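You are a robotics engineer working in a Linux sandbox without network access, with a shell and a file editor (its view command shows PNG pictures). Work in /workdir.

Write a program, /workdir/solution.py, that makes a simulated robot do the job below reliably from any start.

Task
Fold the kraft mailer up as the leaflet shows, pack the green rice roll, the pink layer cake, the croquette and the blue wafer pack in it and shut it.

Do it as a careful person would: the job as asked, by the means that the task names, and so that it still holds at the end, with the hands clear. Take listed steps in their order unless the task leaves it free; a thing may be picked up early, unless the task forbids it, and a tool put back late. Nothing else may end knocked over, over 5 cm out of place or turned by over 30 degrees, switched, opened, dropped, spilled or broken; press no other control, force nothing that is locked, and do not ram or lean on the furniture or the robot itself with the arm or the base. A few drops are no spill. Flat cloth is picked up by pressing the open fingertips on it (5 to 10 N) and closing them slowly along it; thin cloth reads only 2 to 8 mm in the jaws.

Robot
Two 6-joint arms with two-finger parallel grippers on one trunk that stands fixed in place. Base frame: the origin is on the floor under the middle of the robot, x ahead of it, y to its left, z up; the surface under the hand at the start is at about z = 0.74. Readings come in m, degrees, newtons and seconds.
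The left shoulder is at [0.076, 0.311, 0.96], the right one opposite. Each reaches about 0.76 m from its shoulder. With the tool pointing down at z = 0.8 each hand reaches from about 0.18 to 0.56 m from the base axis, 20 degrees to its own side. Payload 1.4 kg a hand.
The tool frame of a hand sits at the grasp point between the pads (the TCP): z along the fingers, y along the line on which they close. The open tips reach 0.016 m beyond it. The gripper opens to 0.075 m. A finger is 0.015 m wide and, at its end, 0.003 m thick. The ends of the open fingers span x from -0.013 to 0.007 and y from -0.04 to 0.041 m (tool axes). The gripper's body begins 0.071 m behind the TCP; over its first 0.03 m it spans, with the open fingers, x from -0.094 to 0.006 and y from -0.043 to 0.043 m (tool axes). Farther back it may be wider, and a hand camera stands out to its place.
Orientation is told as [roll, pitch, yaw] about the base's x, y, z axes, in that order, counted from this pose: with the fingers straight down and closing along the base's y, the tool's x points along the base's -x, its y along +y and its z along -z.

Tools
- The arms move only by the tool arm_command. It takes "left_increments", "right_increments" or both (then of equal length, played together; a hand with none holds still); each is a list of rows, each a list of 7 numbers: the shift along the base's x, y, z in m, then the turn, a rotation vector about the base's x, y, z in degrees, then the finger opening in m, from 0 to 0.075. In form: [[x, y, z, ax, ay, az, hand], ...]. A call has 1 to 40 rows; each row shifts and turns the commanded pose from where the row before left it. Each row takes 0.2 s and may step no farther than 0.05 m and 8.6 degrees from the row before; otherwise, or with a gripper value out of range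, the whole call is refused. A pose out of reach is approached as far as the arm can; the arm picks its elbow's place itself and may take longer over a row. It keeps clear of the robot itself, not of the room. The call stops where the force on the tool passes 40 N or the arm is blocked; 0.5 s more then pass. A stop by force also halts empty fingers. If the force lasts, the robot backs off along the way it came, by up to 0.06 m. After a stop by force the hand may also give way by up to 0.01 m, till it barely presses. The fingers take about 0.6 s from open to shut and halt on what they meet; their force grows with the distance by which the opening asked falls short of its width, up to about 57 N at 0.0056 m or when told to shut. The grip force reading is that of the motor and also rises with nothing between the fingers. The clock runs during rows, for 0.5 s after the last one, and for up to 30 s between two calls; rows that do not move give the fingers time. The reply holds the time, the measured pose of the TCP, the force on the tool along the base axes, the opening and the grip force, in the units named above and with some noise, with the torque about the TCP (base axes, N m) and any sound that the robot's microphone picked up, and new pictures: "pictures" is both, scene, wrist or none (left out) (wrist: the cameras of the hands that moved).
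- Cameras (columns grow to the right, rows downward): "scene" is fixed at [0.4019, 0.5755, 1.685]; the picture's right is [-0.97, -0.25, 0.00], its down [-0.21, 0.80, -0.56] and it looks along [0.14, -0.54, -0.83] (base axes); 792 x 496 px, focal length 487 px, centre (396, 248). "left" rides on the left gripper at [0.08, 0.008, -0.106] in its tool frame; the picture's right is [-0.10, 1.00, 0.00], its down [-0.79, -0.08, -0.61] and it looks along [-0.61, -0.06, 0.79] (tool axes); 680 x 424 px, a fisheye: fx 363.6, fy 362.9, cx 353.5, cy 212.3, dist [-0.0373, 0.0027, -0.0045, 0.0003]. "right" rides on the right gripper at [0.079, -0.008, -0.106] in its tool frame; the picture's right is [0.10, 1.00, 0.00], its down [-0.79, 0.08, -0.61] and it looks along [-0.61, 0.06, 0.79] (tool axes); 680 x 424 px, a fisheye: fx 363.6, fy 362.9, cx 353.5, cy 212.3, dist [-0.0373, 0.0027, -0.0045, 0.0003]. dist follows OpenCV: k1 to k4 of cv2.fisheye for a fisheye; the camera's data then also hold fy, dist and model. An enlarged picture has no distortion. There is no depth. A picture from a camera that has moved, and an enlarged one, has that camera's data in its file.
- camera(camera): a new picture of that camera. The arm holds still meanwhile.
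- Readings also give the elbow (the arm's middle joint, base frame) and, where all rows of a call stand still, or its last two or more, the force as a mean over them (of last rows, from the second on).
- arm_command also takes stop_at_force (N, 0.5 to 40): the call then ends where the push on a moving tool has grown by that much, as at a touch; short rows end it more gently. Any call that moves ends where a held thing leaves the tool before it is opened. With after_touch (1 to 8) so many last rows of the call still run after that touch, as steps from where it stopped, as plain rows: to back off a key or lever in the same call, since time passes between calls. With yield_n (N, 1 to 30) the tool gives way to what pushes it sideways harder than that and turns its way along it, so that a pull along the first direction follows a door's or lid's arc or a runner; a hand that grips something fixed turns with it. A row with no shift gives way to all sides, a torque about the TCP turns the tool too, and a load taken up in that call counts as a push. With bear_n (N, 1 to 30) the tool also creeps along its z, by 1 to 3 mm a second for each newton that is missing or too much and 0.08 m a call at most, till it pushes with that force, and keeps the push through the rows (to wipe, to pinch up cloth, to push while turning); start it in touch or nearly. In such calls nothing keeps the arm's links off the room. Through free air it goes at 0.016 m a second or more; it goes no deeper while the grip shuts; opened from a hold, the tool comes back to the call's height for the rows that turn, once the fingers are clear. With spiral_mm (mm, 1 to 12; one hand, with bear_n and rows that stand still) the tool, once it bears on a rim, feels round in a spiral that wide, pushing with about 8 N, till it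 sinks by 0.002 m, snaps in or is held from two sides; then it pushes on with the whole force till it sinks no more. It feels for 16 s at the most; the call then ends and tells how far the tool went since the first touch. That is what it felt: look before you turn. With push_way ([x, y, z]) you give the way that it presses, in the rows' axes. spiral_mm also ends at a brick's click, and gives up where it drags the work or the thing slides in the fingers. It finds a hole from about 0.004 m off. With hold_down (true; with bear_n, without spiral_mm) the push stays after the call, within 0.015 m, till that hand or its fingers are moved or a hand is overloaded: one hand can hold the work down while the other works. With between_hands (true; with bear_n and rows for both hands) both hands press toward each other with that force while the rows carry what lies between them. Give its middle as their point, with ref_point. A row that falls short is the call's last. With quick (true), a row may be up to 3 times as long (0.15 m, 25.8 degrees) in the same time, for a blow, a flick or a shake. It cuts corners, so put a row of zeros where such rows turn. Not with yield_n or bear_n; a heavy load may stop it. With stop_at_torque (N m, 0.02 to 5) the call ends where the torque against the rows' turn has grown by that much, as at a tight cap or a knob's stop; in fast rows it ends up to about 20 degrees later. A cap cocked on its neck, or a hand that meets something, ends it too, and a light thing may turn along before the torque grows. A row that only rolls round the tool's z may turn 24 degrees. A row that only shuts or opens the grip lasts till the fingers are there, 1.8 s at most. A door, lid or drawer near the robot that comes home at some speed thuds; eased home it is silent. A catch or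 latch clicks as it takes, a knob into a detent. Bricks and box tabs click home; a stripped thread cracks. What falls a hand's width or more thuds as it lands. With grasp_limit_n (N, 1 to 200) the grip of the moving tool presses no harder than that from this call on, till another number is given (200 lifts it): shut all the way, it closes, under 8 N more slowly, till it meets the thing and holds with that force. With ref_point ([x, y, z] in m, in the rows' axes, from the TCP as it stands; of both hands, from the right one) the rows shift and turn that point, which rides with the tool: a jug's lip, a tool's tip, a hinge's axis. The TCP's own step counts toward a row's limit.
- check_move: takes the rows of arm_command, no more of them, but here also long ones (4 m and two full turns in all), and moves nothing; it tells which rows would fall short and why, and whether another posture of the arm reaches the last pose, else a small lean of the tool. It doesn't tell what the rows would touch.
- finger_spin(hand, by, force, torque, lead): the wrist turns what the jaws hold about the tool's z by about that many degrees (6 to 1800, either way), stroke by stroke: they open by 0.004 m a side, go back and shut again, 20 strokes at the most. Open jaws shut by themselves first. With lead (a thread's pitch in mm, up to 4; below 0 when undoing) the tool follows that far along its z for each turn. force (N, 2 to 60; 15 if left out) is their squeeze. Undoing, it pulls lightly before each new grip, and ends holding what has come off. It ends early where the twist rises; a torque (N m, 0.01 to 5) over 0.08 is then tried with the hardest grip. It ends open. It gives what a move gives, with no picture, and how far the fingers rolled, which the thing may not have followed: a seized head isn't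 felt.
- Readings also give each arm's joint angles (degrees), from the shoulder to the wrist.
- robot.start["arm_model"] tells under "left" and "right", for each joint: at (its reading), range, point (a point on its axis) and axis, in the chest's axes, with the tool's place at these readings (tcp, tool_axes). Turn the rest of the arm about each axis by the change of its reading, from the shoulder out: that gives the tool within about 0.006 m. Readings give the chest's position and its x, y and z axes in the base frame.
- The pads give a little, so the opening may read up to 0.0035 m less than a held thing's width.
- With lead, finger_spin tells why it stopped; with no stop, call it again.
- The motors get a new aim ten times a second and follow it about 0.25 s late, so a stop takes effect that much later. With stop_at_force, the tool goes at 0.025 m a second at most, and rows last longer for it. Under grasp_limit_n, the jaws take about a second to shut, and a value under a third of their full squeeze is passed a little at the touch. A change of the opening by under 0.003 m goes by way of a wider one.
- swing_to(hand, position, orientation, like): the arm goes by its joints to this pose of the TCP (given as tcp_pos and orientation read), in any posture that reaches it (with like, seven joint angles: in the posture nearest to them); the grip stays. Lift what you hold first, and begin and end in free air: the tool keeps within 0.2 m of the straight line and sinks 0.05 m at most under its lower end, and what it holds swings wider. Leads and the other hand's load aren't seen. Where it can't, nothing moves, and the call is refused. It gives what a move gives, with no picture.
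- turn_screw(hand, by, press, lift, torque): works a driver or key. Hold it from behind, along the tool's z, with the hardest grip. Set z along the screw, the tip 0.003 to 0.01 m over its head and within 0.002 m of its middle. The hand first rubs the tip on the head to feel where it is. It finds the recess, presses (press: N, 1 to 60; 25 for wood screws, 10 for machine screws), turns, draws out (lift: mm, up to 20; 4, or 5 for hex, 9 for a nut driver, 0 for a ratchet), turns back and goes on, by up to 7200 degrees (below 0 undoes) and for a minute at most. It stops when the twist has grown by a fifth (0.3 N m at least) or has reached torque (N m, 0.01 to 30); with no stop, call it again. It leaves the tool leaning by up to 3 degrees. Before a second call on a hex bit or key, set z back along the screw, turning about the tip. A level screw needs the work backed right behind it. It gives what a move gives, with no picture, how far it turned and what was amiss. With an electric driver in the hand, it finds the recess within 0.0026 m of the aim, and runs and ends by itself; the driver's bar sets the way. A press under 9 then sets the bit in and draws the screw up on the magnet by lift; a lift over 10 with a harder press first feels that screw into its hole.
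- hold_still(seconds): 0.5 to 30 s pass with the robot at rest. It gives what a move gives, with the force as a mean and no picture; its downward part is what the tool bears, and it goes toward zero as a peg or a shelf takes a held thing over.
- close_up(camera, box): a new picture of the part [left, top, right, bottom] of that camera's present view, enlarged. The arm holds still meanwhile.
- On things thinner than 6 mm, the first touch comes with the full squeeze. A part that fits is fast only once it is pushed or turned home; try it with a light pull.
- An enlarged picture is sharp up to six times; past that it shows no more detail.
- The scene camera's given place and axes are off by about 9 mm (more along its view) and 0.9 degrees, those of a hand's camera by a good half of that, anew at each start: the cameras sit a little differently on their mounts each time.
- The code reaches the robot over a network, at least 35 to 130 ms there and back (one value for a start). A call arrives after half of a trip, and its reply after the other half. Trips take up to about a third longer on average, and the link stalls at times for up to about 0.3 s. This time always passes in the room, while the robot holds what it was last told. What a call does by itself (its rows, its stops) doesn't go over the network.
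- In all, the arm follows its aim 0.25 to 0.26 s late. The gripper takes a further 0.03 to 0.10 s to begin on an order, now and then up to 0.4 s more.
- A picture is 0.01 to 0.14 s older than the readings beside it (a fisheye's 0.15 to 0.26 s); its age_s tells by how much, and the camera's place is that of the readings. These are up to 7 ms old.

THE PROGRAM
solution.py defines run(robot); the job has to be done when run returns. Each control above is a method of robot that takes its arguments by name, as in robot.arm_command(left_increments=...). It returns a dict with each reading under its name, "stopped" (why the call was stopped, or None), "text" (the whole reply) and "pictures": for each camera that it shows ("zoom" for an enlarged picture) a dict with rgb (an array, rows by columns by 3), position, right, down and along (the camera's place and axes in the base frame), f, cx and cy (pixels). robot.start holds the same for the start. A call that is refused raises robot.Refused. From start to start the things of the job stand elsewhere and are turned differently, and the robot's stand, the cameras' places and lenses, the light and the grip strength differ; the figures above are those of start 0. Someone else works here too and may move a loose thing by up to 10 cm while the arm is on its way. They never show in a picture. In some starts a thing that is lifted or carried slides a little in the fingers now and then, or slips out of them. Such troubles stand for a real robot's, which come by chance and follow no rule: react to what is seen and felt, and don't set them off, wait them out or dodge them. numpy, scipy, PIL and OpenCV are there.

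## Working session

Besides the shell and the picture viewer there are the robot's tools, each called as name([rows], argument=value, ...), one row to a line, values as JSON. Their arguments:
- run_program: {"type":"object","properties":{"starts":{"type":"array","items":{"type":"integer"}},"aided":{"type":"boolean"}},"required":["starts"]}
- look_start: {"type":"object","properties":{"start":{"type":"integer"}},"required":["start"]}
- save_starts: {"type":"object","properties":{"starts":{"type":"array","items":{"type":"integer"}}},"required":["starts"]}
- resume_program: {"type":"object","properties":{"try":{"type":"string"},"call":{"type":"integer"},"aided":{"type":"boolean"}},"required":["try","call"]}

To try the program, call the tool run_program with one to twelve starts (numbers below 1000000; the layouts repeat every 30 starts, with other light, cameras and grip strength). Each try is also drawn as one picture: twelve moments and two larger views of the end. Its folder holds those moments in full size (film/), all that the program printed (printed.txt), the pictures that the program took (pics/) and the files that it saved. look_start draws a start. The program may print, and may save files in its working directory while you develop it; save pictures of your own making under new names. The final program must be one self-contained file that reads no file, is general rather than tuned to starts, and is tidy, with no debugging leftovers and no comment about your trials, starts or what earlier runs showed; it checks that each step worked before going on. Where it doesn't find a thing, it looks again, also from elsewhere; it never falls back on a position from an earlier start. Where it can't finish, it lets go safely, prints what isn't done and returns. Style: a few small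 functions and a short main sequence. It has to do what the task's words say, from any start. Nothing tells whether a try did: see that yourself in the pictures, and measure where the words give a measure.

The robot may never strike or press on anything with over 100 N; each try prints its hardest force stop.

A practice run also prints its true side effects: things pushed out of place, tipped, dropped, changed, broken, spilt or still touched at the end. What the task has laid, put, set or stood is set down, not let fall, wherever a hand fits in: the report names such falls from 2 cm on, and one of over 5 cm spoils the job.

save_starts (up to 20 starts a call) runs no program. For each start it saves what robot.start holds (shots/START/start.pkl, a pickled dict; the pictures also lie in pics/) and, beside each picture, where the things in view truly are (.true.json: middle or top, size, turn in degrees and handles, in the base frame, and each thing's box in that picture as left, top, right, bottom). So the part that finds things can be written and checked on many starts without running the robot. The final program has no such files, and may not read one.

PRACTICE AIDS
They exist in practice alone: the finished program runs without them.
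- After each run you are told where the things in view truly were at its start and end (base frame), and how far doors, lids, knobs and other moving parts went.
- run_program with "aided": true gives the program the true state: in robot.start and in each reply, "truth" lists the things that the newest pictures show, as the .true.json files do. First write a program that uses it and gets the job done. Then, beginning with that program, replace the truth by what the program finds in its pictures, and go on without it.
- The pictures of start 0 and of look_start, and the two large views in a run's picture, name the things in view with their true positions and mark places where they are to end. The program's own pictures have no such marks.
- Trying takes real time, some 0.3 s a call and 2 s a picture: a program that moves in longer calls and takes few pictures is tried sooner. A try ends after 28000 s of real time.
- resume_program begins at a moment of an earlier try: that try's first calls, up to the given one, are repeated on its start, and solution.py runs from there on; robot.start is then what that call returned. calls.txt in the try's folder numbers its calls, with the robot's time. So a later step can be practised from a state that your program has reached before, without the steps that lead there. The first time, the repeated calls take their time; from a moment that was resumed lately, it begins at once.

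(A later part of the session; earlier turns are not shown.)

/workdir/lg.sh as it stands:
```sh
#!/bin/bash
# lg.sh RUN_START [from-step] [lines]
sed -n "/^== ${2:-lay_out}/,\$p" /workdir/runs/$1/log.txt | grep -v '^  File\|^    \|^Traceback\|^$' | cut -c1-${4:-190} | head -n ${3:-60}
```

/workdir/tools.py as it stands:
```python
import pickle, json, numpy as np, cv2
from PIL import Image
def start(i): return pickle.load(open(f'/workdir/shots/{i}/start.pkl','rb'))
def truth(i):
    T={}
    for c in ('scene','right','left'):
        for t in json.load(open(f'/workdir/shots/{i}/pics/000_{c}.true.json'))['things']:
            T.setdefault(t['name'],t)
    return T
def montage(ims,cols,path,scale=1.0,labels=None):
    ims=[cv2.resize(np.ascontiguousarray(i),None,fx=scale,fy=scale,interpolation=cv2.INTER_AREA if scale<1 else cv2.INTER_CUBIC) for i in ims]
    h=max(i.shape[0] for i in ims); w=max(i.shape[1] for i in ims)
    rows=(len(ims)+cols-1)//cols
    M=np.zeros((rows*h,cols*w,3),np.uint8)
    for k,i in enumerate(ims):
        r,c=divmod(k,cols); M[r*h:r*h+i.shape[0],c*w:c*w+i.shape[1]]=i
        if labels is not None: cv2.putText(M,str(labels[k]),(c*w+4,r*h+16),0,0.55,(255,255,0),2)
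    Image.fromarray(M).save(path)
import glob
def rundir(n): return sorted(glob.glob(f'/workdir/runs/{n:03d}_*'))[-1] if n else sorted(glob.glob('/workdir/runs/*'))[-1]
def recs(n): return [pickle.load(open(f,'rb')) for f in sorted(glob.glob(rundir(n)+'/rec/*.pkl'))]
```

View /workdir/runs/118_start124/film.png

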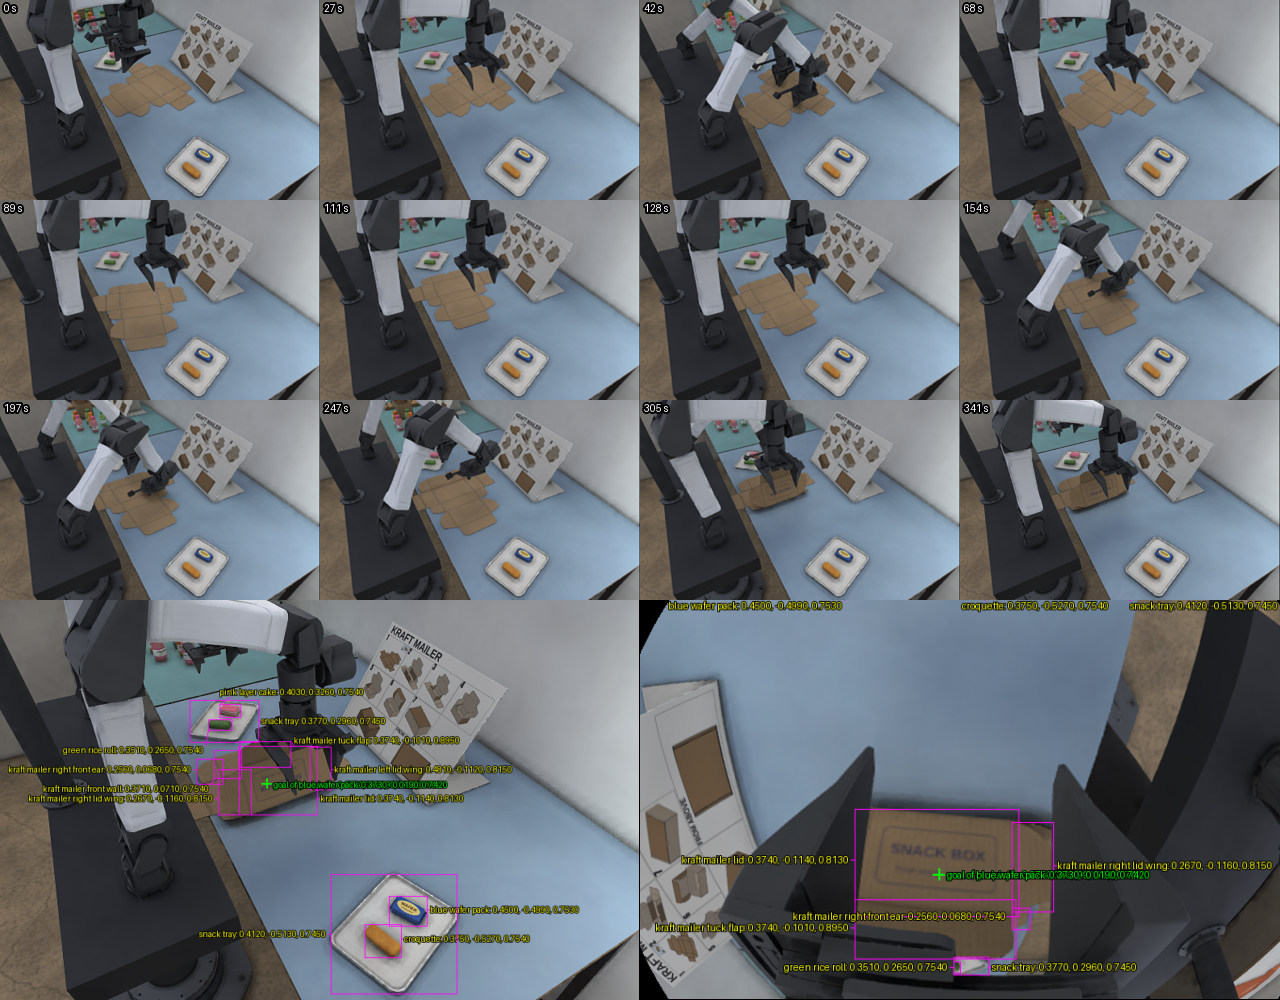

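```bash
cd /workdir && cat src/d_rig.py dev.py
```

```text
# ---------------------------------------------------------------- moving

class Hand:
    """One arm's readings and the pose that it was last told."""
    LAG = np.radians([0.18, 0.45, 0.42, 0.35, 0.22, 0.22])
    STIFFNESS = np.array([80.0, 80.0, 80.0, 40.0, 12.0, 15.0])
    push = np.zeros(3)

    def __init__(self, name, belief, reply):
        self.name, self.belief, self.chain = name, belief, belief.chains[name]
        self.sense = np.zeros(6)
        self.read(reply)
        self.told_opening = float(np.clip(self.opening, 0, 0.075))
        self.settle()

    def read(self, reply):
        self.q = np.radians(reply[self.name + '_joint angles'])[Chain.JOINTS]
        self.tcp = np.array(reply[self.name + '_tcp_pos'])
        self.tool = Rotation.from_euler('xyz', reply[self.name + '_orientation'], degrees=True).as_matrix() @ DOWN
        self.force = np.array(reply[self.name + '_wrist_force'])  #D
        self.opening, self.squeeze = reply[self.name + '_gripper_width'], reply[self.name + '_grip_force']

    def settle(self):
        """Take it that the arm has been told to stay where it is."""
        self.told, self.push = (self.tcp, self.tool), np.zeros(3)
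        self.aim = self.pose()
        self.aim_q = self.q + self.belief.joint_error(self.name, self.posture())

    def take_back(self, rows, metres, degrees):
        """The first of these last rows fell short by so much and the others were not played. Returns the way lost."""
        goal, (p, R) = self.told[0], self.told
        for row in np.array(rows)[:0:-1]:
            p, R = p - row[:3], turn(-np.radians(row[3:6])) @ R
        self.settle()
        self.told = p - metres * unit(rows[0][:3]), turn(-np.radians(degrees) * unit(rows[0][3:6])) @ R
        return np.linalg.norm(goal - self.told[0])

    def posture(self):
        return np.array([self.q, self.sense])

    def pose(self):
        """Where the point between the fingertips truly is, and the tool's axes."""
        R, t = self.belief.correction(self.name, self.posture())
        return R @ (self.tcp + TIP * self.tool[:, 2]) + t, R @ self.tool

    def reaches(self, tip, R, stretch=0.495):
        """Whether the arm takes this pose with some play left in its joints and the wrist no farther out than so."""
        q, miss = self.chain.inverse(tip - TIP * R[:, 2], R, self.chain.zero)
        points = self.chain.forward(q)[2]
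        spare = np.minimum(q - self.chain.limits[:, 0], self.chain.limits[:, 1] - q).min()
        return miss < 1e-3 and spare > 0.07 and np.linalg.norm(points[3] - points[1]) < stretch

    def within_reach(self, tip, R, stretch=0.475):
        """These axes, leaned towards the shoulder as far as the arm needs to reach tip with a bent elbow."""
        across = np.cross(UP, self.chain.points[1] - tip)
        leaned = (spin(across, lean) @ R for lean in range(0, 66, 3))
        return next((axes for axes in leaned if self.reaches(tip, axes, stretch)), R)

    def steer(self, tip, R, push):
        """The TCP pose to ask for so that the fingertips truly come to tip and push there with a force."""
        q, miss = self.chain.inverse(tip - TIP * R[:, 2], R, self.aim_q)
        if miss > 0.08:
            raise Failed(f'the {self.name} hand cannot reach where it is needed')
        self.sense = np.clip(self.sense + (q - self.aim_q) / np.radians(0.25), -1, 1)
        self.aim, self.aim_q, self.push = (tip, R), q, push
        self.miss = miss  #D
        lean = push @ self.chain.jacobian(q, tip)[:3] / self.STIFFNESS
        q = q - self.belief.joint_error(self.name, np.array([q, self.sense])) + self.sense * self.LAG + lean
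        return self.chain.forward(np.clip(q, *self.chain.limits.T))[:2]

    def row(self, tip, R, opening, push):
        """The row of arm_command that takes the hand there from where it was last told to be."""
        p, R = self.steer(tip, R, push)
        shift, angle = p - self.told[0], np.degrees(rotvec(R @ self.told[1].T))
        cut = min(1.0, 0.049 / (np.linalg.norm(shift) + 1e-9), 8.5 / (np.linalg.norm(angle) + 1e-9))
        self.told = (self.told[0] + cut * shift, turn(np.radians(cut * angle)) @ self.told[1])
        self.told_opening = float(np.clip(opening, 0, 0.075))
        return [*map(float, cut * shift), *map(float, cut * angle), self.told_opening]


class Rig:
    """The robot, moved by where its fingertips are truly to go."""
    clicks = 0
    moving = False

    def __init__(self, robot):
        self.robot = robot
        start = robot.start
        self.belief = Belief({h: Chain(start['arm_model'][h], np.array(start['chest position'])) for h in HANDS})
        self.hands = {h: Hand(h, self.belief, start) for h in HANDS}
        self.gains = {camera: white_balance(picture) for camera, picture in start['pictures'].items()}
        self.holds, self.packed, self.strokes_back = {}, set(), []
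        self.room = (-0.3, 0.3)
        self.lid_hand, self.front_hand = HANDS

    def station(self, half, reach):
        """The x, y and bearing of the place nearest the robot's middle that has so much free table to each side."""
        right, left = self.room
        half = min(half, (left - right) / 2)
        y = np.clip(0.0, right + half, left - half)
        return reach - y * y, y, 95 * y

    def wait(self, seconds):
        self.take(self.robot.hold_still(seconds=seconds))
        self.moving = False

    def take(self, reply):
        for hand in self.hands.values():
            hand.read(reply)
        self.reply = reply  #D
        self.clicks += sum(line.count('click') for line in reply['text'].split('\n') if line.startswith('heard'))
        return reply

    def picture(self, camera):
        """A new picture, taken with the arms at rest since a picture is older than the readings beside it."""
        if self.moving:
            self.wait(0.5)
        picture = dict(self.robot.camera(camera=camera)['pictures'][camera], camera=camera)
        picture['rgb'] = np.clip(picture['rgb'] * self.gains[camera] + 0.5, 0, 255).astype(np.uint8)
        if camera in HANDS:
            picture['posture'] = self.hands[camera].posture()
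        return picture

    def plan(self, goals, speed, turning):
        """The rows, played together, that lead each named hand straight to its (tip, axes, opening, push)."""
        legs, count = {}, 1
        for name, goal in goals.items():
            hand = self.hands[name]
            tip, R, opening, push = (*goal, np.zeros(3))[:4]
            tip, R = hand.aim[0] if tip is None else tip, hand.aim[1] if R is None else R
            swing = rotvec(R @ hand.aim[1].T)
            shift = tip - TIP * R[:, 2] - hand.aim[0] + TIP * hand.aim[1][:, 2]
            count = max(count, np.linalg.norm(shift) / speed, np.degrees(np.linalg.norm(swing)) / turning,
                        np.linalg.norm(push - hand.push) / 5.0)
            legs[name] = (*hand.aim, hand.told_opening, hand.push, tip, swing,
                          hand.told_opening if opening is None else opening, push)
        return [{name: self.hands[name].row(tip0 + s * (tip - tip0), turn(s * swing) @ R0,
                                            opening0 + s * (opening - opening0), push0 + s * (push - push0))
                 for name, (tip0, R0, opening0, push0, tip, swing, opening, push) in legs.items()}
                for s in np.linspace(0, 1, 1 + int(np.ceil(count - 1e-6)))[1:]]

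    def move(self, paths, speed=0.03, turning=7.5, rest=0, **options):
        """Lead each named hand through its list of (tip, axes, opening, push); None keeps what it had.

        The lists are played together. speed and turning are the most for one row.
        """
        rows, legs, before = [], [], {name: dict(vars(self.hands[name])) for name in paths}
        try:
            for k in range(max(len(path) for path in paths.values())):
                rows += self.plan({name: path[min(k, len(path) - 1)] for name, path in paths.items()}, speed, turning)
                legs += [k] * (len(rows) - len(legs))
        except Failed:
            for name in paths:
                vars(self.hands[name]).update(before[name])
            raise
        rows += [{name: [0.0] * 6 + row[6:] for name, row in rows[-1].items()}] * rest
        self.moving = True
        for first in range(0, len(rows), 40):
            chunk = {name + '_increments': [row[name] for row in rows[first:first + 40]] for name in paths}
            reply = self.take(self.robot.arm_command(**chunk, pictures='none', **options))
            short = re.findall(r'(left|right) hand out of reach.*?row (\d+).*?short by ([\d.]+) m and ([\d.]+)', reply['text'])
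            if not reply['stopped'] and not short:
                continue
            last = first + int(re.search(r'row (\d+)|$', reply['stopped'] or 'row ' + short[0][1]).group(1) or 1) - 1
            leg = legs[min(last, len(legs) - 1)]
            for name in paths:
                self.hands[name].told_opening = rows[last][name][6]
            if reply['stopped']:
                for hand in self.hands.values():
                    hand.settle()
                if 'left the tool' not in reply['stopped']:
                    raise Failed('a hand was stopped on its way')
            else:
                leg, lost = leg + 1, {name: (float(m), float(degrees)) for name, _, m, degrees in short}
                off = max(self.hands[name].take_back([row[name] for row in rows[last:]], *lost.get(name, (0, 0)))
                          for name in paths)
                if leg > legs[-1]:
                    if off > 0.035:
                        raise Failed('a hand could not get to where it is needed')
                    return
            return self.move({name: path[min(leg, len(path) - 1):] for name, path in paths.items()},
                             speed, turning, rest, **options)

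    def travel(self, goals):
        """Go straight through free air to a (tip, axes, opening) each, turning the way that the joints allow."""
        paths = {}
        for name, (tip, R, opening) in goals.items():
            hand = self.hands[name]
            q = hand.chain.inverse(tip - TIP * R[:, 2], R, hand.chain.zero)[0]
            count = 1 + int(np.abs(q - hand.aim_q).max() / np.radians(60))
            paths[name] = [(hand.aim[0] + s * (tip - hand.aim[0]), hand.chain.forward(hand.aim_q + s * (q - hand.aim_q))[1],
                            opening) for s in np.arange(1, count) / count] + [(tip, R, opening)]
        self.move(paths, speed=0.045)

    def look(self, *cameras, mm=2.0, unsure=(), guesses=(), lost=False):
        """Bring the belief up to date with new pictures, and return the mailer as it now is."""
        self.belief.loosen(mm, mm / 2)
        self.belief.update([self.picture(camera) for camera in cameras], unsure, guesses, lost)
        return self.belief.card()

    def park(self, *names, x=0.36):
        """Raise hands beside the mailer, with their cameras on it."""
        y = self.belief.card().origin[1]
        self.travel({name: (np.array([x, y + SIDE[name] * 0.25, 0.95]), tool_axes(UP, SIDE[name] * LEFT), 0.075)
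                     for name in names})

    def press_on(self, name, point, axes, force):
        """Set a hand's shut fingertips down on a point and keep them pressing there."""
        self.travel({name: (point + UP * 0.1, axes, 0.0)})
        self.move({name: [(point + UP * 0.012, None, None)]}, speed=0.045)
        self.move({name: [(point - UP * 0.006, None, None)]}, speed=0.004)
        self.move({name: [(point, None, None, -force * UP)]})

    def lift_off(self, name, height=0.1):
        tip = self.hands[name].pose()[0]
        self.move({name: [(tip, None, None), (tip + UP * height, None, None)]}, speed=0.04)

    def riding(self, name, panel):
        """A function that gives, for any state of the mailer, the hand's pose if it keeps its place on a panel."""
        card, k, (tip, axes) = self.belief.card(), NAMES.index(panel), self.hands[name].aim
        tip, axes = (tip - card.t[k]) @ card.R[k], card.R[k].T @ axes
        return lambda card: (card.R[k] @ tip + card.t[k], card.R[k] @ axes, 0.0)
"""loads the parts of the program into one namespace"""
import glob as _g
for _f in sorted(_g.glob('/workdir/src/*.py')):
    exec(compile(open(_f).read(),_f,'exec'),globals())
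np.set_printoptions(precision=1,suppress=True,linewidth=220)
def tag(r,name,key=None):
    p=dict(r['pictures'][key or name],camera=name)
    if name in HANDS: p['q']=np.radians(r[name+'_joint angles'])[Chain.JOINTS]
    return p
def toolR(o): return Rotation.from_euler('xyz',o,degrees=True).as_matrix()@DOWN
def overlay(bel,pic,trace=True):
    im=pic['rgb'].copy(); cam,_=bel.camera(pic); card=bel.card()
    P,_,_=card.rim(); d=P-cam['position']; L=np.linalg.norm(d,axis=1)
    vis=card.hit(cam['position'],d/L[:,None])[1]>L-0.003
    for a in project(cam,P[vis&(d@cam['along']>0.02)]): cv2.circle(im,(int(a[0]),int(a[1])),1,(255,0,0),-1)
    if trace and (getattr(bel,'trace',None) or {}).get(pic['camera']):
        for a,g in zip(*bel.trace[pic['camera']][1:]): cv2.circle(im,(int(a[0]),int(a[1])),1,(0,255,0) if g else (255,255,0),-1)
    return im
import pickle,os,time
from PIL import Image
class Proxy:
    """counts calls, keeps replies and the truth, saves the state for resuming"""
    def __init__(s,robot): s.r=robot; s.start=robot.start; s.n=0; s.truth={}; s.seen={}; s.Refused=robot.Refused; s.rig=None; s.note(robot.start)
    def note(s,r):
        if r.get('pictures') and r.get('truth'):
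            s.seen={t['name'].replace('kraft mailer ',''):t for t in r['truth']}; s.truth.update(s.seen)
    def __getattr__(s,k):
        if k.startswith('__'): raise AttributeError(k)
        def f(**kw):
            r=getattr(s.r,k)(**kw); s.n+=1; s.note(r)
            os.makedirs('rec',exist_ok=True); pickle.dump(dict(r,call=k,kw=kw),open(f'rec/{s.n:04d}.pkl','wb'))
            odd=[l for l in r['text'].split('\n') if not l.startswith(('stops so far','clock','left_','right_','left joints','right joints','chest'))]
            if k not in('camera','close_up') and ([l for l in odd if not l.startswith('hardest press')] or r['stopped']): log('  !',s.n,(r['stopped'] or '')[:90],' | '.join(l for l in odd if not l.startswith(('hardest press','stopped in')))[:130])
            return r
        return f
def checkpoint(rig,name=''):
    px=rig.robot; rig.robot=None; os.makedirs('ck',exist_ok=True)
    pickle.dump((rig,px.n,px.truth),open(f'ck/{px.n}.pkl','wb')); rig.robot=px
    if name: print('== ck',px.n,name,'t=%.0f'%rig.reply['clock'])
def begin(robot,resume=None):
    px=Proxy(robot)
    if resume:
        rig,px.n,px.truth=pickle.load(open(_g.glob(f'/workdir/runs/{resume[0]:03d}_*/ck/{resume[1]}.pkl')[0],'rb')); rig.robot=px
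        return rig
    return Rig(px)
def short(n): return ''.join(w[0] for w in n.split())
TRUE={'front wall':'front','back wall':'back','lid':'lid','tuck flap':'tuck'}
for _s,_S in (('left','L'),('right','R')):
    for _a,_b in (('front ear','front ear'),('back ear','back ear'),('outer wall','outer'),('wall top','top'),('inner wall','inner'),('lid wing','wing')): TRUE[f'{_s} {_a}']=f'{_b} {_S}'
def ang(rig):
    s=rig.robot.seen; m=s.get('kraft mailer',{})
    print('    T',m.get('centre'),m.get('yaw'),m.get('tilt'),{TRUE[n]:t['now'] for n,t in s.items() if 'now' in t and abs(t['now'])>0.5})
def adopt(rig,place=False):
    """copy the true crease angles (and place) into the belief"""
    b=rig.belief
    for n,t in rig.robot.seen.items():
        if 'now' in t: b.expect(TRUE[n],t['now'],0.3)
def hold(card,yaw,*tilts):
    """tool down with the camera towards azimuth yaw of the box frame, then tilted about box axes"""
    R=spin(UP,yaw-180)@DOWN
    for ax,d in tilts: R=spin({'u':[1,0,0],'v':[0,1,0],'z':UP}[ax],d)@R
    return card.axes@R
def say(rig,h,tag=''):
    H=rig.hands[h]; c=rig.belief.card(); p,R=H.pose()
    print(rig.robot.n,tag,h[0],'tip',c.local(p),'aim',c.local(H.aim[0]),'rot',np.degrees(rotvec(R@H.aim[1].T))@c.axes,'F',H.force@c.axes,'w %.1f'%(1000*H.opening),'MISS %.3f'%H.miss if getattr(H,'miss',0)>1e-3 else '')
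def see(rig,cam,use=True):
    p=rig.picture(cam); rig.belief.trace=None
    if use=='truth': adopt(rig)
    n=rig.belief.update(p) if use else 0
    os.makedirs('ov',exist_ok=True); Image.fromarray(overlay(rig.belief,p)).save(f'ov/{rig.robot.n:04d}_{cam}.png'); checkpoint(rig)
    return p
def quickstart(robot):
    rig=begin(robot); b=rig.belief; m=rig.robot.truth['kraft mailer']
    b.x[54:57]=[*m['centre'][:2],np.radians(m['yaw'])]; b.loosen(1,0.3)
    b.update(dict(robot.start['pictures']['scene'],camera='scene'))
    rig.move({h:[(np.array([0.36,s*0.16,0.9]),spin(UP,-s*35)@DOWN,0.075)] for h,s in (('left',1),('right',-1))},rest=1)
    for h in HANDS:
        p=rig.picture(h); H=rig.hands[h]
        print(h,b.calibrate_mount(p,H.tcp,H.tool,H.opening),b.update(p))
    return rig
def zoom(rig,h,side=0,half=30):
    H=rig.hands[h]; x=353.5+side*(H.opening/2+0.0016)/0.142*363+(-6 if h=='left' else 6); y=170
    return rig.robot.close_up(camera=h,box=[int(x-half*1.6),int(y-half),int(x+half*1.6),int(y+half)])
def retruth(rig,cam):
    """look, and put the card where the truth says (mm rounding only)"""
    see(rig,cam,False); adopt(rig); ang(rig)
def line(rig,h,*names,tag=''):
    H=rig.hands[h]; c=rig.belief.card(); p,R=H.pose(); s=rig.robot.seen; inv={v:k for k,v in TRUE.items()}; m=s.get('kraft mailer',{})
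    print(rig.robot.n,tag,c.local(p),'F',(H.force@c.axes).round(),[s.get(inv[n],{}).get('now') for n in names],m.get('centre'),m.get('yaw'))
def reach(rig,h,tip,R):
    H=rig.hands[h]; q,m=H.chain.inverse(tip-TIP*R[:,2],R,H.aim_q); _,_,P,_=H.chain.forward(q)
    return 'miss %.3f q %s wrist-dist %.3f'%(m,np.degrees(q).round(),np.linalg.norm(P[3]-P[1]))
_move=Rig.move
def _ckmove(self,*a,**k):
    if isinstance(self.robot,Proxy) and hasattr(self,'reply'): checkpoint(self)
    return _move(self,*a,**k)
Rig.move=_ckmove
_picture=Rig.picture
def _ckpicture(self,*a,**k):
    if isinstance(self.robot,Proxy) and hasattr(self,'reply'): checkpoint(self)
    return _picture(self,*a,**k)
Rig.picture=_ckpicture
def est(rig): c=rig.belief.card(); print('    E',c.origin[:2]*1000,round(c.yaw,1),{k:round(v) for k,v in c.angle.items() if abs(v)>2})
def park(rig,name): rig.travel({name:(np.array([0.36,SIDE[name]*0.25,0.95]),tool_axes(UP,SIDE[name]*LEFT),0.075)})

# ---- harness for whole runs
import traceback
def log(*a):
    with open('log.txt','a') as f: print(*a,file=f)
def state(rig):
    c=rig.belief.card(); s=rig.robot.seen; m=s.get('kraft mailer'); out=[]
    out.append('E(%.0f,%.0f,%.0f)'%(*c.origin[:2]*1000,c.yaw))
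    if m: out.append('T-E(%.0f,%.0f,%.0f)'%(*(np.array(m['centre'][:2])-c.origin[:2])*1000,wrap(m['yaw']-c.yaw))+(' tilt%s'%m['tilt'] if m.get('tilt') else ''))
    T={TRUE[n]:t['now'] for n,t in s.items() if 'now' in t}; last=rig.__dict__.setdefault('last',{})
    for n in CREASES:
        t=T.get(n); e=c.angle[n]
        if t is not None and (abs(t-last.get(n,0))>2.5 or abs(t-e)>7): out.append('%s %.0f/%.0f'%(short(n) if ' ' in n else n,t,e)); last[n]=t
    return ' '.join(out)
_update=Belief.update
CUR=[None]
def _logupdate(self,pictures,unsure=(),guesses=(),lost=False):
    self.trace={}; rig=CUR[0]
    if rig is not None:
        os.makedirs('bp',exist_ok=True); pickle.dump((self,pictures,unsure,rig.robot.truth),open(f'bp/{rig.robot.n:04d}.pkl','wb'))
    _update(self,pictures,unsure,guesses,lost)
    if rig is not None:
        a,b,j=self.overlap; ov='%.2f'%a+('>%.2f JUMP '%b+str({k:round(v) for k,v in zip(['x','y','yaw']+CREASES,j*([1000]*2+[57.3]*17)) if v}) if j.any() else '')
        os.makedirs('ov',exist_ok=True); ns=[]
        for p in pictures:
            t=self.trace.get(p['camera']); ns.append(p['camera'][0]+str(int(t[2].sum()) if t else 0))
            Image.fromarray(overlay(self,p)).save(f'ov/{rig.robot.n:04d}_{p["camera"]}.jpg',quality=88)
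        log(rig.robot.n,*ns,ov,state(rig))
Belief.update=_logupdate
PEEK=[True]
def peek(rig,name,*more):
    if not PEEK[0]: return
    T={}
    if more and str(more[0]) in('back','rolled'):
        for h in HANDS: rig.picture(h); T.update(rig.robot.seen)
    p=rig.picture('scene'); H=rig.hands[name]; c=rig.belief.card(); rig.robot.seen={**T,**rig.robot.seen}
    if T: more=(*more[:-1],'B',T.get('back wall',{}).get('now'),'Fr',T.get('front wall',{}).get('now'),more[-1])
    os.makedirs('ov',exist_ok=True); Image.fromarray(overlay(rig.belief,p,False)).save(f'ov/{rig.robot.n:04d}_peek.jpg',quality=88)
    log(rig.robot.n,'peek',state(rig),'| tip',c.local(H.pose()[0]).round(),'aim',c.local(H.aim[0]).round(),'F',(H.force@c.axes).round(),*more)
_steer=Hand.steer
def _logsteer(self,*a):
    r=_steer(self,*a)
    if self.miss>0.003 and CUR[0] is not None and getattr(self,'told_miss',None)!=CUR[0].robot.n:
        self.told_miss=CUR[0].robot.n; log('  MISS',CUR[0].robot.n,self.name,'%.3f'%self.miss,np.degrees(self.aim_q).round())
    return r
Hand.steer=_logsteer
def whole(robot,resume=None,last=None,peeks=True,first=None):
    """resume=(run,start,step name)"""
    PEEK[0]=peeks; names=[s.__name__ for s in STEPS]; at=first; first=0
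    if resume:
        px=Proxy(robot); rig,px.n,px.truth=pickle.load(open(_g.glob(f'/workdir/runs/{resume[0]:03d}_start{resume[1]}/ck/{resume[2]}.pkl')[0],'rb')); rig.robot=px; first=names.index(at or resume[2])
    if resume and resume[2] in('left_wing','tuck_in','shut_lid'): rig.holds['right']='lid'
    if resume: pass
    else: rig=begin(robot)
    CUR[0]=rig
    for step in STEPS[first:names.index(last)+1 if last else None]:
        px=rig.robot; rig.robot=None; os.makedirs('ck',exist_ok=True); pickle.dump((rig,px.n,px.truth),open(f'ck/{step.__name__}.pkl','wb')); rig.robot=px
        log('==',step.__name__,px.n)
        try:
            e=attempt(rig,step)
            if e: log('FAILED',e); print('FAILED',step.__name__,e); return
        except Exception: log(traceback.format_exc()); print('ERROR',step.__name__,traceback.format_exc()[-300:]); return
    log('== end',rig.robot.n); print('DONE')
Rig.move=_move; Rig.picture=_picture
def pickonly(robot):
    """only find, coax and pick the snacks, and lay them on the blank"""
    global place,in_box
    rig=begin(robot); CUR[0]=rig
    look_round(rig)
    done=set()
    def place(rig,s):
        p=np.array([0.36+0.05*(s.u>0),SIDE[s.hand]*0.09,0.79]); R=tool_axes(UP,SIDE[s.hand]*LEFT)
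        rig.travel({s.hand:(p,R,None)}); ok=holds(rig,s); log('HELD',s.name,ok,rig.hands[s.hand].opening)
        if ok: done.add(s.name)
        set_down(rig,s,p-UP*0.042)
    in_box=lambda rig,sight:False
    for tries in range(4):
        for s in SNACKS:
            if s.name not in done:
                try: pack_one(rig,s,tries)
                except Failed as e: log('RETRY',e)
    log('== end',rig.robot.n,len(done)); print('DONE',len(done))
def angs(rig,name,tag=''):
    """log the true angles that matter to a side wall"""
    if not PEEK[0]: return
    T={}
    for h in (*HANDS,'scene'): rig.picture(h); T.update(rig.robot.seen)
    A={TRUE[n]:t['now'] for n,t in T.items() if 'now' in t}; L=LETTER[name]; H=rig.hands[name]; c=rig.belief.card(); m=T.get('kraft mailer',{})
    log(rig.robot.n,tag,{short(k) if ' ' in k else k:A.get(k) for k in ('back','front','back ear '+L,'front ear '+L,*side_creases(L))},'tilt',m.get('tilt'),'tip',c.local(H.pose()[0]).round(),'aim',c.local(H.aim[0]).round(),'F',(H.force@c.axes).round(),'w %.1f'%(H.opening*1000))
```

```bash
cd /workdir && cat rr.py mont.py; python rr.py 118_start124 right 131 151; ls runs/118_start124/film runs/118_start124/ov; sed -n 130,152p runs/118_start124/calls.txt
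```

```text
import pickle,glob,sys,numpy as np
np.set_printoptions(precision=1,suppress=True,linewidth=220)
run,h,a,b=sys.argv[1],sys.argv[2],int(sys.argv[3]),int(sys.argv[4])
d=sorted(glob.glob('runs/*'))[-1] if run=='last' else sorted(glob.glob(f'runs/{int(run):03d}_*'))[-1] if run.isdigit() else 'runs/'+run
for n in range(a,b+1):
    try: r=pickle.load(open(f'{d}/rec/{n:04d}.pkl','rb'))
    except FileNotFoundError: continue
    if r['call']=='camera':
        print(n,'cam',r['kw']['camera'],[(t['name'][:8],t.get('centre'),t.get('yaw')) for t in r.get('truth',[]) if len(sys.argv)>5 and any(w in t['name'] for w in sys.argv[5].split(','))]); continue
    odd=[l for l in r['text'].split('\n') if not l.startswith(('stops so far','clock','left_','right_','left joints','right joints','chest'))]
    print(n,r['clock'],{k[0]:len(v) for k,v in r['kw'].items() if 'incr' in k},np.array(r[h+'_tcp_pos'])*1000,'F',r[h+'_wrist_force'],'w',r[h+'_gripper_width'],r[h+'_grip_force'],r['stopped'] or '',odd or '')
#!/usr/bin/env python3
import sys,glob,os
from tools import *
# usage: mont.py run(or 'last') pattern cols scale [from to]
run=sys.argv[1]
if run=='last': run=sorted(glob.glob('/workdir/runs/*'))[-1]
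elif not os.path.isdir(run): run=sorted(glob.glob(f'/workdir/runs/{int(run):03d}_*'))[-1]
fs=sorted(sum([glob.glob(f'{run}/pics/*{p}*.png') if not p.startswith('@') else glob.glob(f'{run}/{p[1:]}*') for p in sys.argv[2].split(',')],[]))
if len(sys.argv)>5: fs=fs[int(sys.argv[5]):int(sys.argv[6])]
print(run,[os.path.basename(f)[:-4] for f in fs])
montage([np.array(Image.open(f).convert('RGB')) for f in fs],int(sys.argv[3]),'/workdir/tmp/v.png',float(sys.argv[4]),[os.path.basename(f)[:-4] for f in fs])
131 cam right []
132 252.3 {'r': 5} [ 378.6 -352.3  757.1] F [-5.6, 2.1, 2.8] w 0.0001 40.2  
133 255.1 {'l': 11} [ 379.6 -352.1  756.4] F [-1.3, 0.1, 0.4] w 0.0001 40.3  
134 256.6 {'r': 4} [ 376.4 -291.9  751.6] F [2.4, -3.2, -2.3] w 0.0001 39.2  
135 259.4 {'l': 11} [ 376.3 -291.7  751.5] F [1.4, -1.1, -1.6] w 0.0001 39.3  
136 261.1 {'l': 5} [ 376.3 -291.6  751.5] F [1.1, -1.4, -0.6] w 0.0001 39.6  
137 262.1 {'l': 2} [ 376.3 -291.6  751.5] F [1.0, -1.7, -0.7] w 0.0001 39.3  
138 263.7 {'l': 5} [ 376.6 -291.7  751.3] F [0.7, -0.9, -0.5] w 0.0001 39.6  
139 265.2 {'l': 4} [ 376.7 -291.8  751.2] F [0.4, -1.1, -2.1] w 0.0001 39.5  
140 266.3 {} [ 376.7 -291.7  751.2] F [1.5, -0.7, -0.9] w 0.0001 40.1  
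141 cam left []
142 cam right []
143 273.8 {'r': 31} [372.4 -46.2 783.5] F [-4.0, -5.9, 9.6] w 0.0001 39.5  
144 289.4 {} [372.7 -44.6 782.6] F [-0.9, -3.9, 8.5] w 0.0001 40.0  
145 292.5 {'r': 12} [ 373.2 -131.9  810.4] F [2.3, 1.1, -1.5] w 0.0001 40.0  
146 293.8 {'r': 3} [ 375.9 -230.2  864. ] F [-3.0, 1.5, -1.6] w 0.0001 40.1  
147 297.2 {'r': 14} [ 319.6 -310.5  994.2] F [2.6, 0.5, 1.0] w 0.0749 0.1  
148 299.0 {'l': 6} [ 319.2 -310.5  994.2] F [1.4, 0.1, -0.3] w 0.0749 0.1  
149 300.1 {} [ 319.2 -310.5  994.2] F [1.8, 0.5, -0.5] w 0.0749 0.0  
150 cam left []
151 cam right []
runs/118_start124/film:
00_0s.png
01_27s.png
02_42s.png
03_68s.png
04_89s.png
05_111s.png
06_128s.png
07_154s.png
08_197s.png
09_247s.png
10_305s.png
11_341s.png

runs/118_start124/ov:
0005_left.jpg
0005_right.jpg
0005_scene.jpg
0022_left.jpg
0022_right.jpg
0022_scene.jpg
0035_left.jpg
0035_right.jpg
0035_scene.jpg
0040_left.jpg
0040_right.jpg
0040_scene.jpg
0049_left.jpg
0049_right.jpg
0049_scene.jpg
0058_left.jpg
0058_right.jpg
0058_scene.jpg
0067_left.jpg
0067_right.jpg
0067_scene.jpg
0073_left.jpg
0104_left.jpg
0125_left.jpg
0131_left.jpg
0131_right.jpg
0142_left.jpg
0142_right.jpg
0151_left.jpg
0151_right.jpg
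0154_left.jpg
0165_left.jpg
0165_right.jpg
0165_scene.jpg
0175_left.jpg
0175_right.jpg
0175_scene.jpg
0185_left.jpg
0185_right.jpg
0185_scene.jpg
130 250.3 s camera
131 250.4 s camera
132 252.3 s arm_command
133 255.1 s arm_command
134 256.6 s arm_command
135 259.4 s arm_command
136 261.1 s arm_command
137 262.1 s arm_command
138 263.7 s arm_command
139 265.2 s arm_command
140 266.3 s hold_still
141 266.4 s camera
142 266.6 s camera
143 273.8 s arm_command
144 289.4 s hold_still
145 292.5 s arm_command
146 293.8 s arm_command
147 297.2 s arm_command
148 299.0 s arm_command
149 300.1 s hold_still
150 300.3 s camera
151 300.4 s camera
152 302.1 s arm_command
```

```bash
cd /workdir && python mont.py runs/118_start124 @ov/0131,@ov/0142,@ov/0151 2 1.0; for r in 118_start121 118_start126 118_start146 118_start133 118_start135 118_start139 118_start140; do echo $r; ./lg.sh $r raise_back 5 160; done
```

```text
runs/118_start124 ['0131_left', '0131_right', '0142_left', '0142_right', '0151_left', '0151_right']
118_start121
== raise_back 129
133 l139 r123 0.91 E(390,-94,8) T-E(-15,3,0)
144 l74 r57 1.00 E(392,-99,8) T-E(-16,4,0) front 29/29 back 6/6 lid 6/5
153 l42 r63 0.99 E(390,-98,8) T-E(-14,3,0) back 84/82 lid -0/4
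== turn_round 153
118_start126
== raise_back 95
99 l146 r125 0.86 E(380,91,-177) T-E(8,-0,-1)
110 l73 r76 0.90 E(378,96,-178) T-E(10,-3,-0) front 30/28 back 6/5 lid 6/7
119 l44 r102 0.99 E(379,96,-177) T-E(8,-2,-1) back 84/86 lid 0/0
== turn_round 119
118_start146
== raise_back 58
62 l144 r150 0.97 E(391,-110,6) T-E(-0,1,0)
73 l82 r63 0.99 E(390,-115,6) T-E(3,2,0) front 30/29 back 6/5 lid 5/6
82 l87 r85 0.99 E(389,-113,6) T-E(3,0,0) back 83/81 lid 0/3
== turn_round 82
118_start133
== raise_back 66
70 l142 r123 0.97 E(370,41,-174) T-E(3,-0,0)
81 l82 r68 1.00 E(369,44,-175) T-E(4,-1,1) front 28/26 back 6/5 lid 6/6
90 l75 r100 1.00 E(368,46,-174) T-E(5,-2,0) back 83/82 lid 0/1
== turn_round 90
118_start135
== raise_back 108
112 l136 r144 0.90 E(376,-71,-3) T-E(5,-3,0)
123 l70 r90 0.99 E(373,-76,-3) T-E(9,-1,0) front 29/28 back 6/5 lid 5/6
132 l69 r35 1.00 E(375,-76,-3) T-E(7,-1,0) back 83/81
== turn_round 132
118_start139
== raise_back 133
137 l154 r124 0.93 E(376,71,-175) T-E(-1,-4,-1)
148 l52 r67 0.89 E(375,76,-175) T-E(1,-6,-1) front 29/28 back 6/5 lid 6/7
157 l57 r87 0.99 E(375,77,-175) T-E(1,-7,-1) back 84/85 lid 0/1
== turn_round 157
118_start140
== raise_back 148
152 l144 r125 0.96 E(386,25,177) T-E(-1,-3,-2)
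163 l63 r82 0.96 E(385,28,176) T-E(2,-3,-1) front 29/28 back 5/5 lid 5/6
172 l86 r122 1.00 E(386,32,177) T-E(1,-6,-2) back 84/83 lid 0/4
== turn_round 172
```

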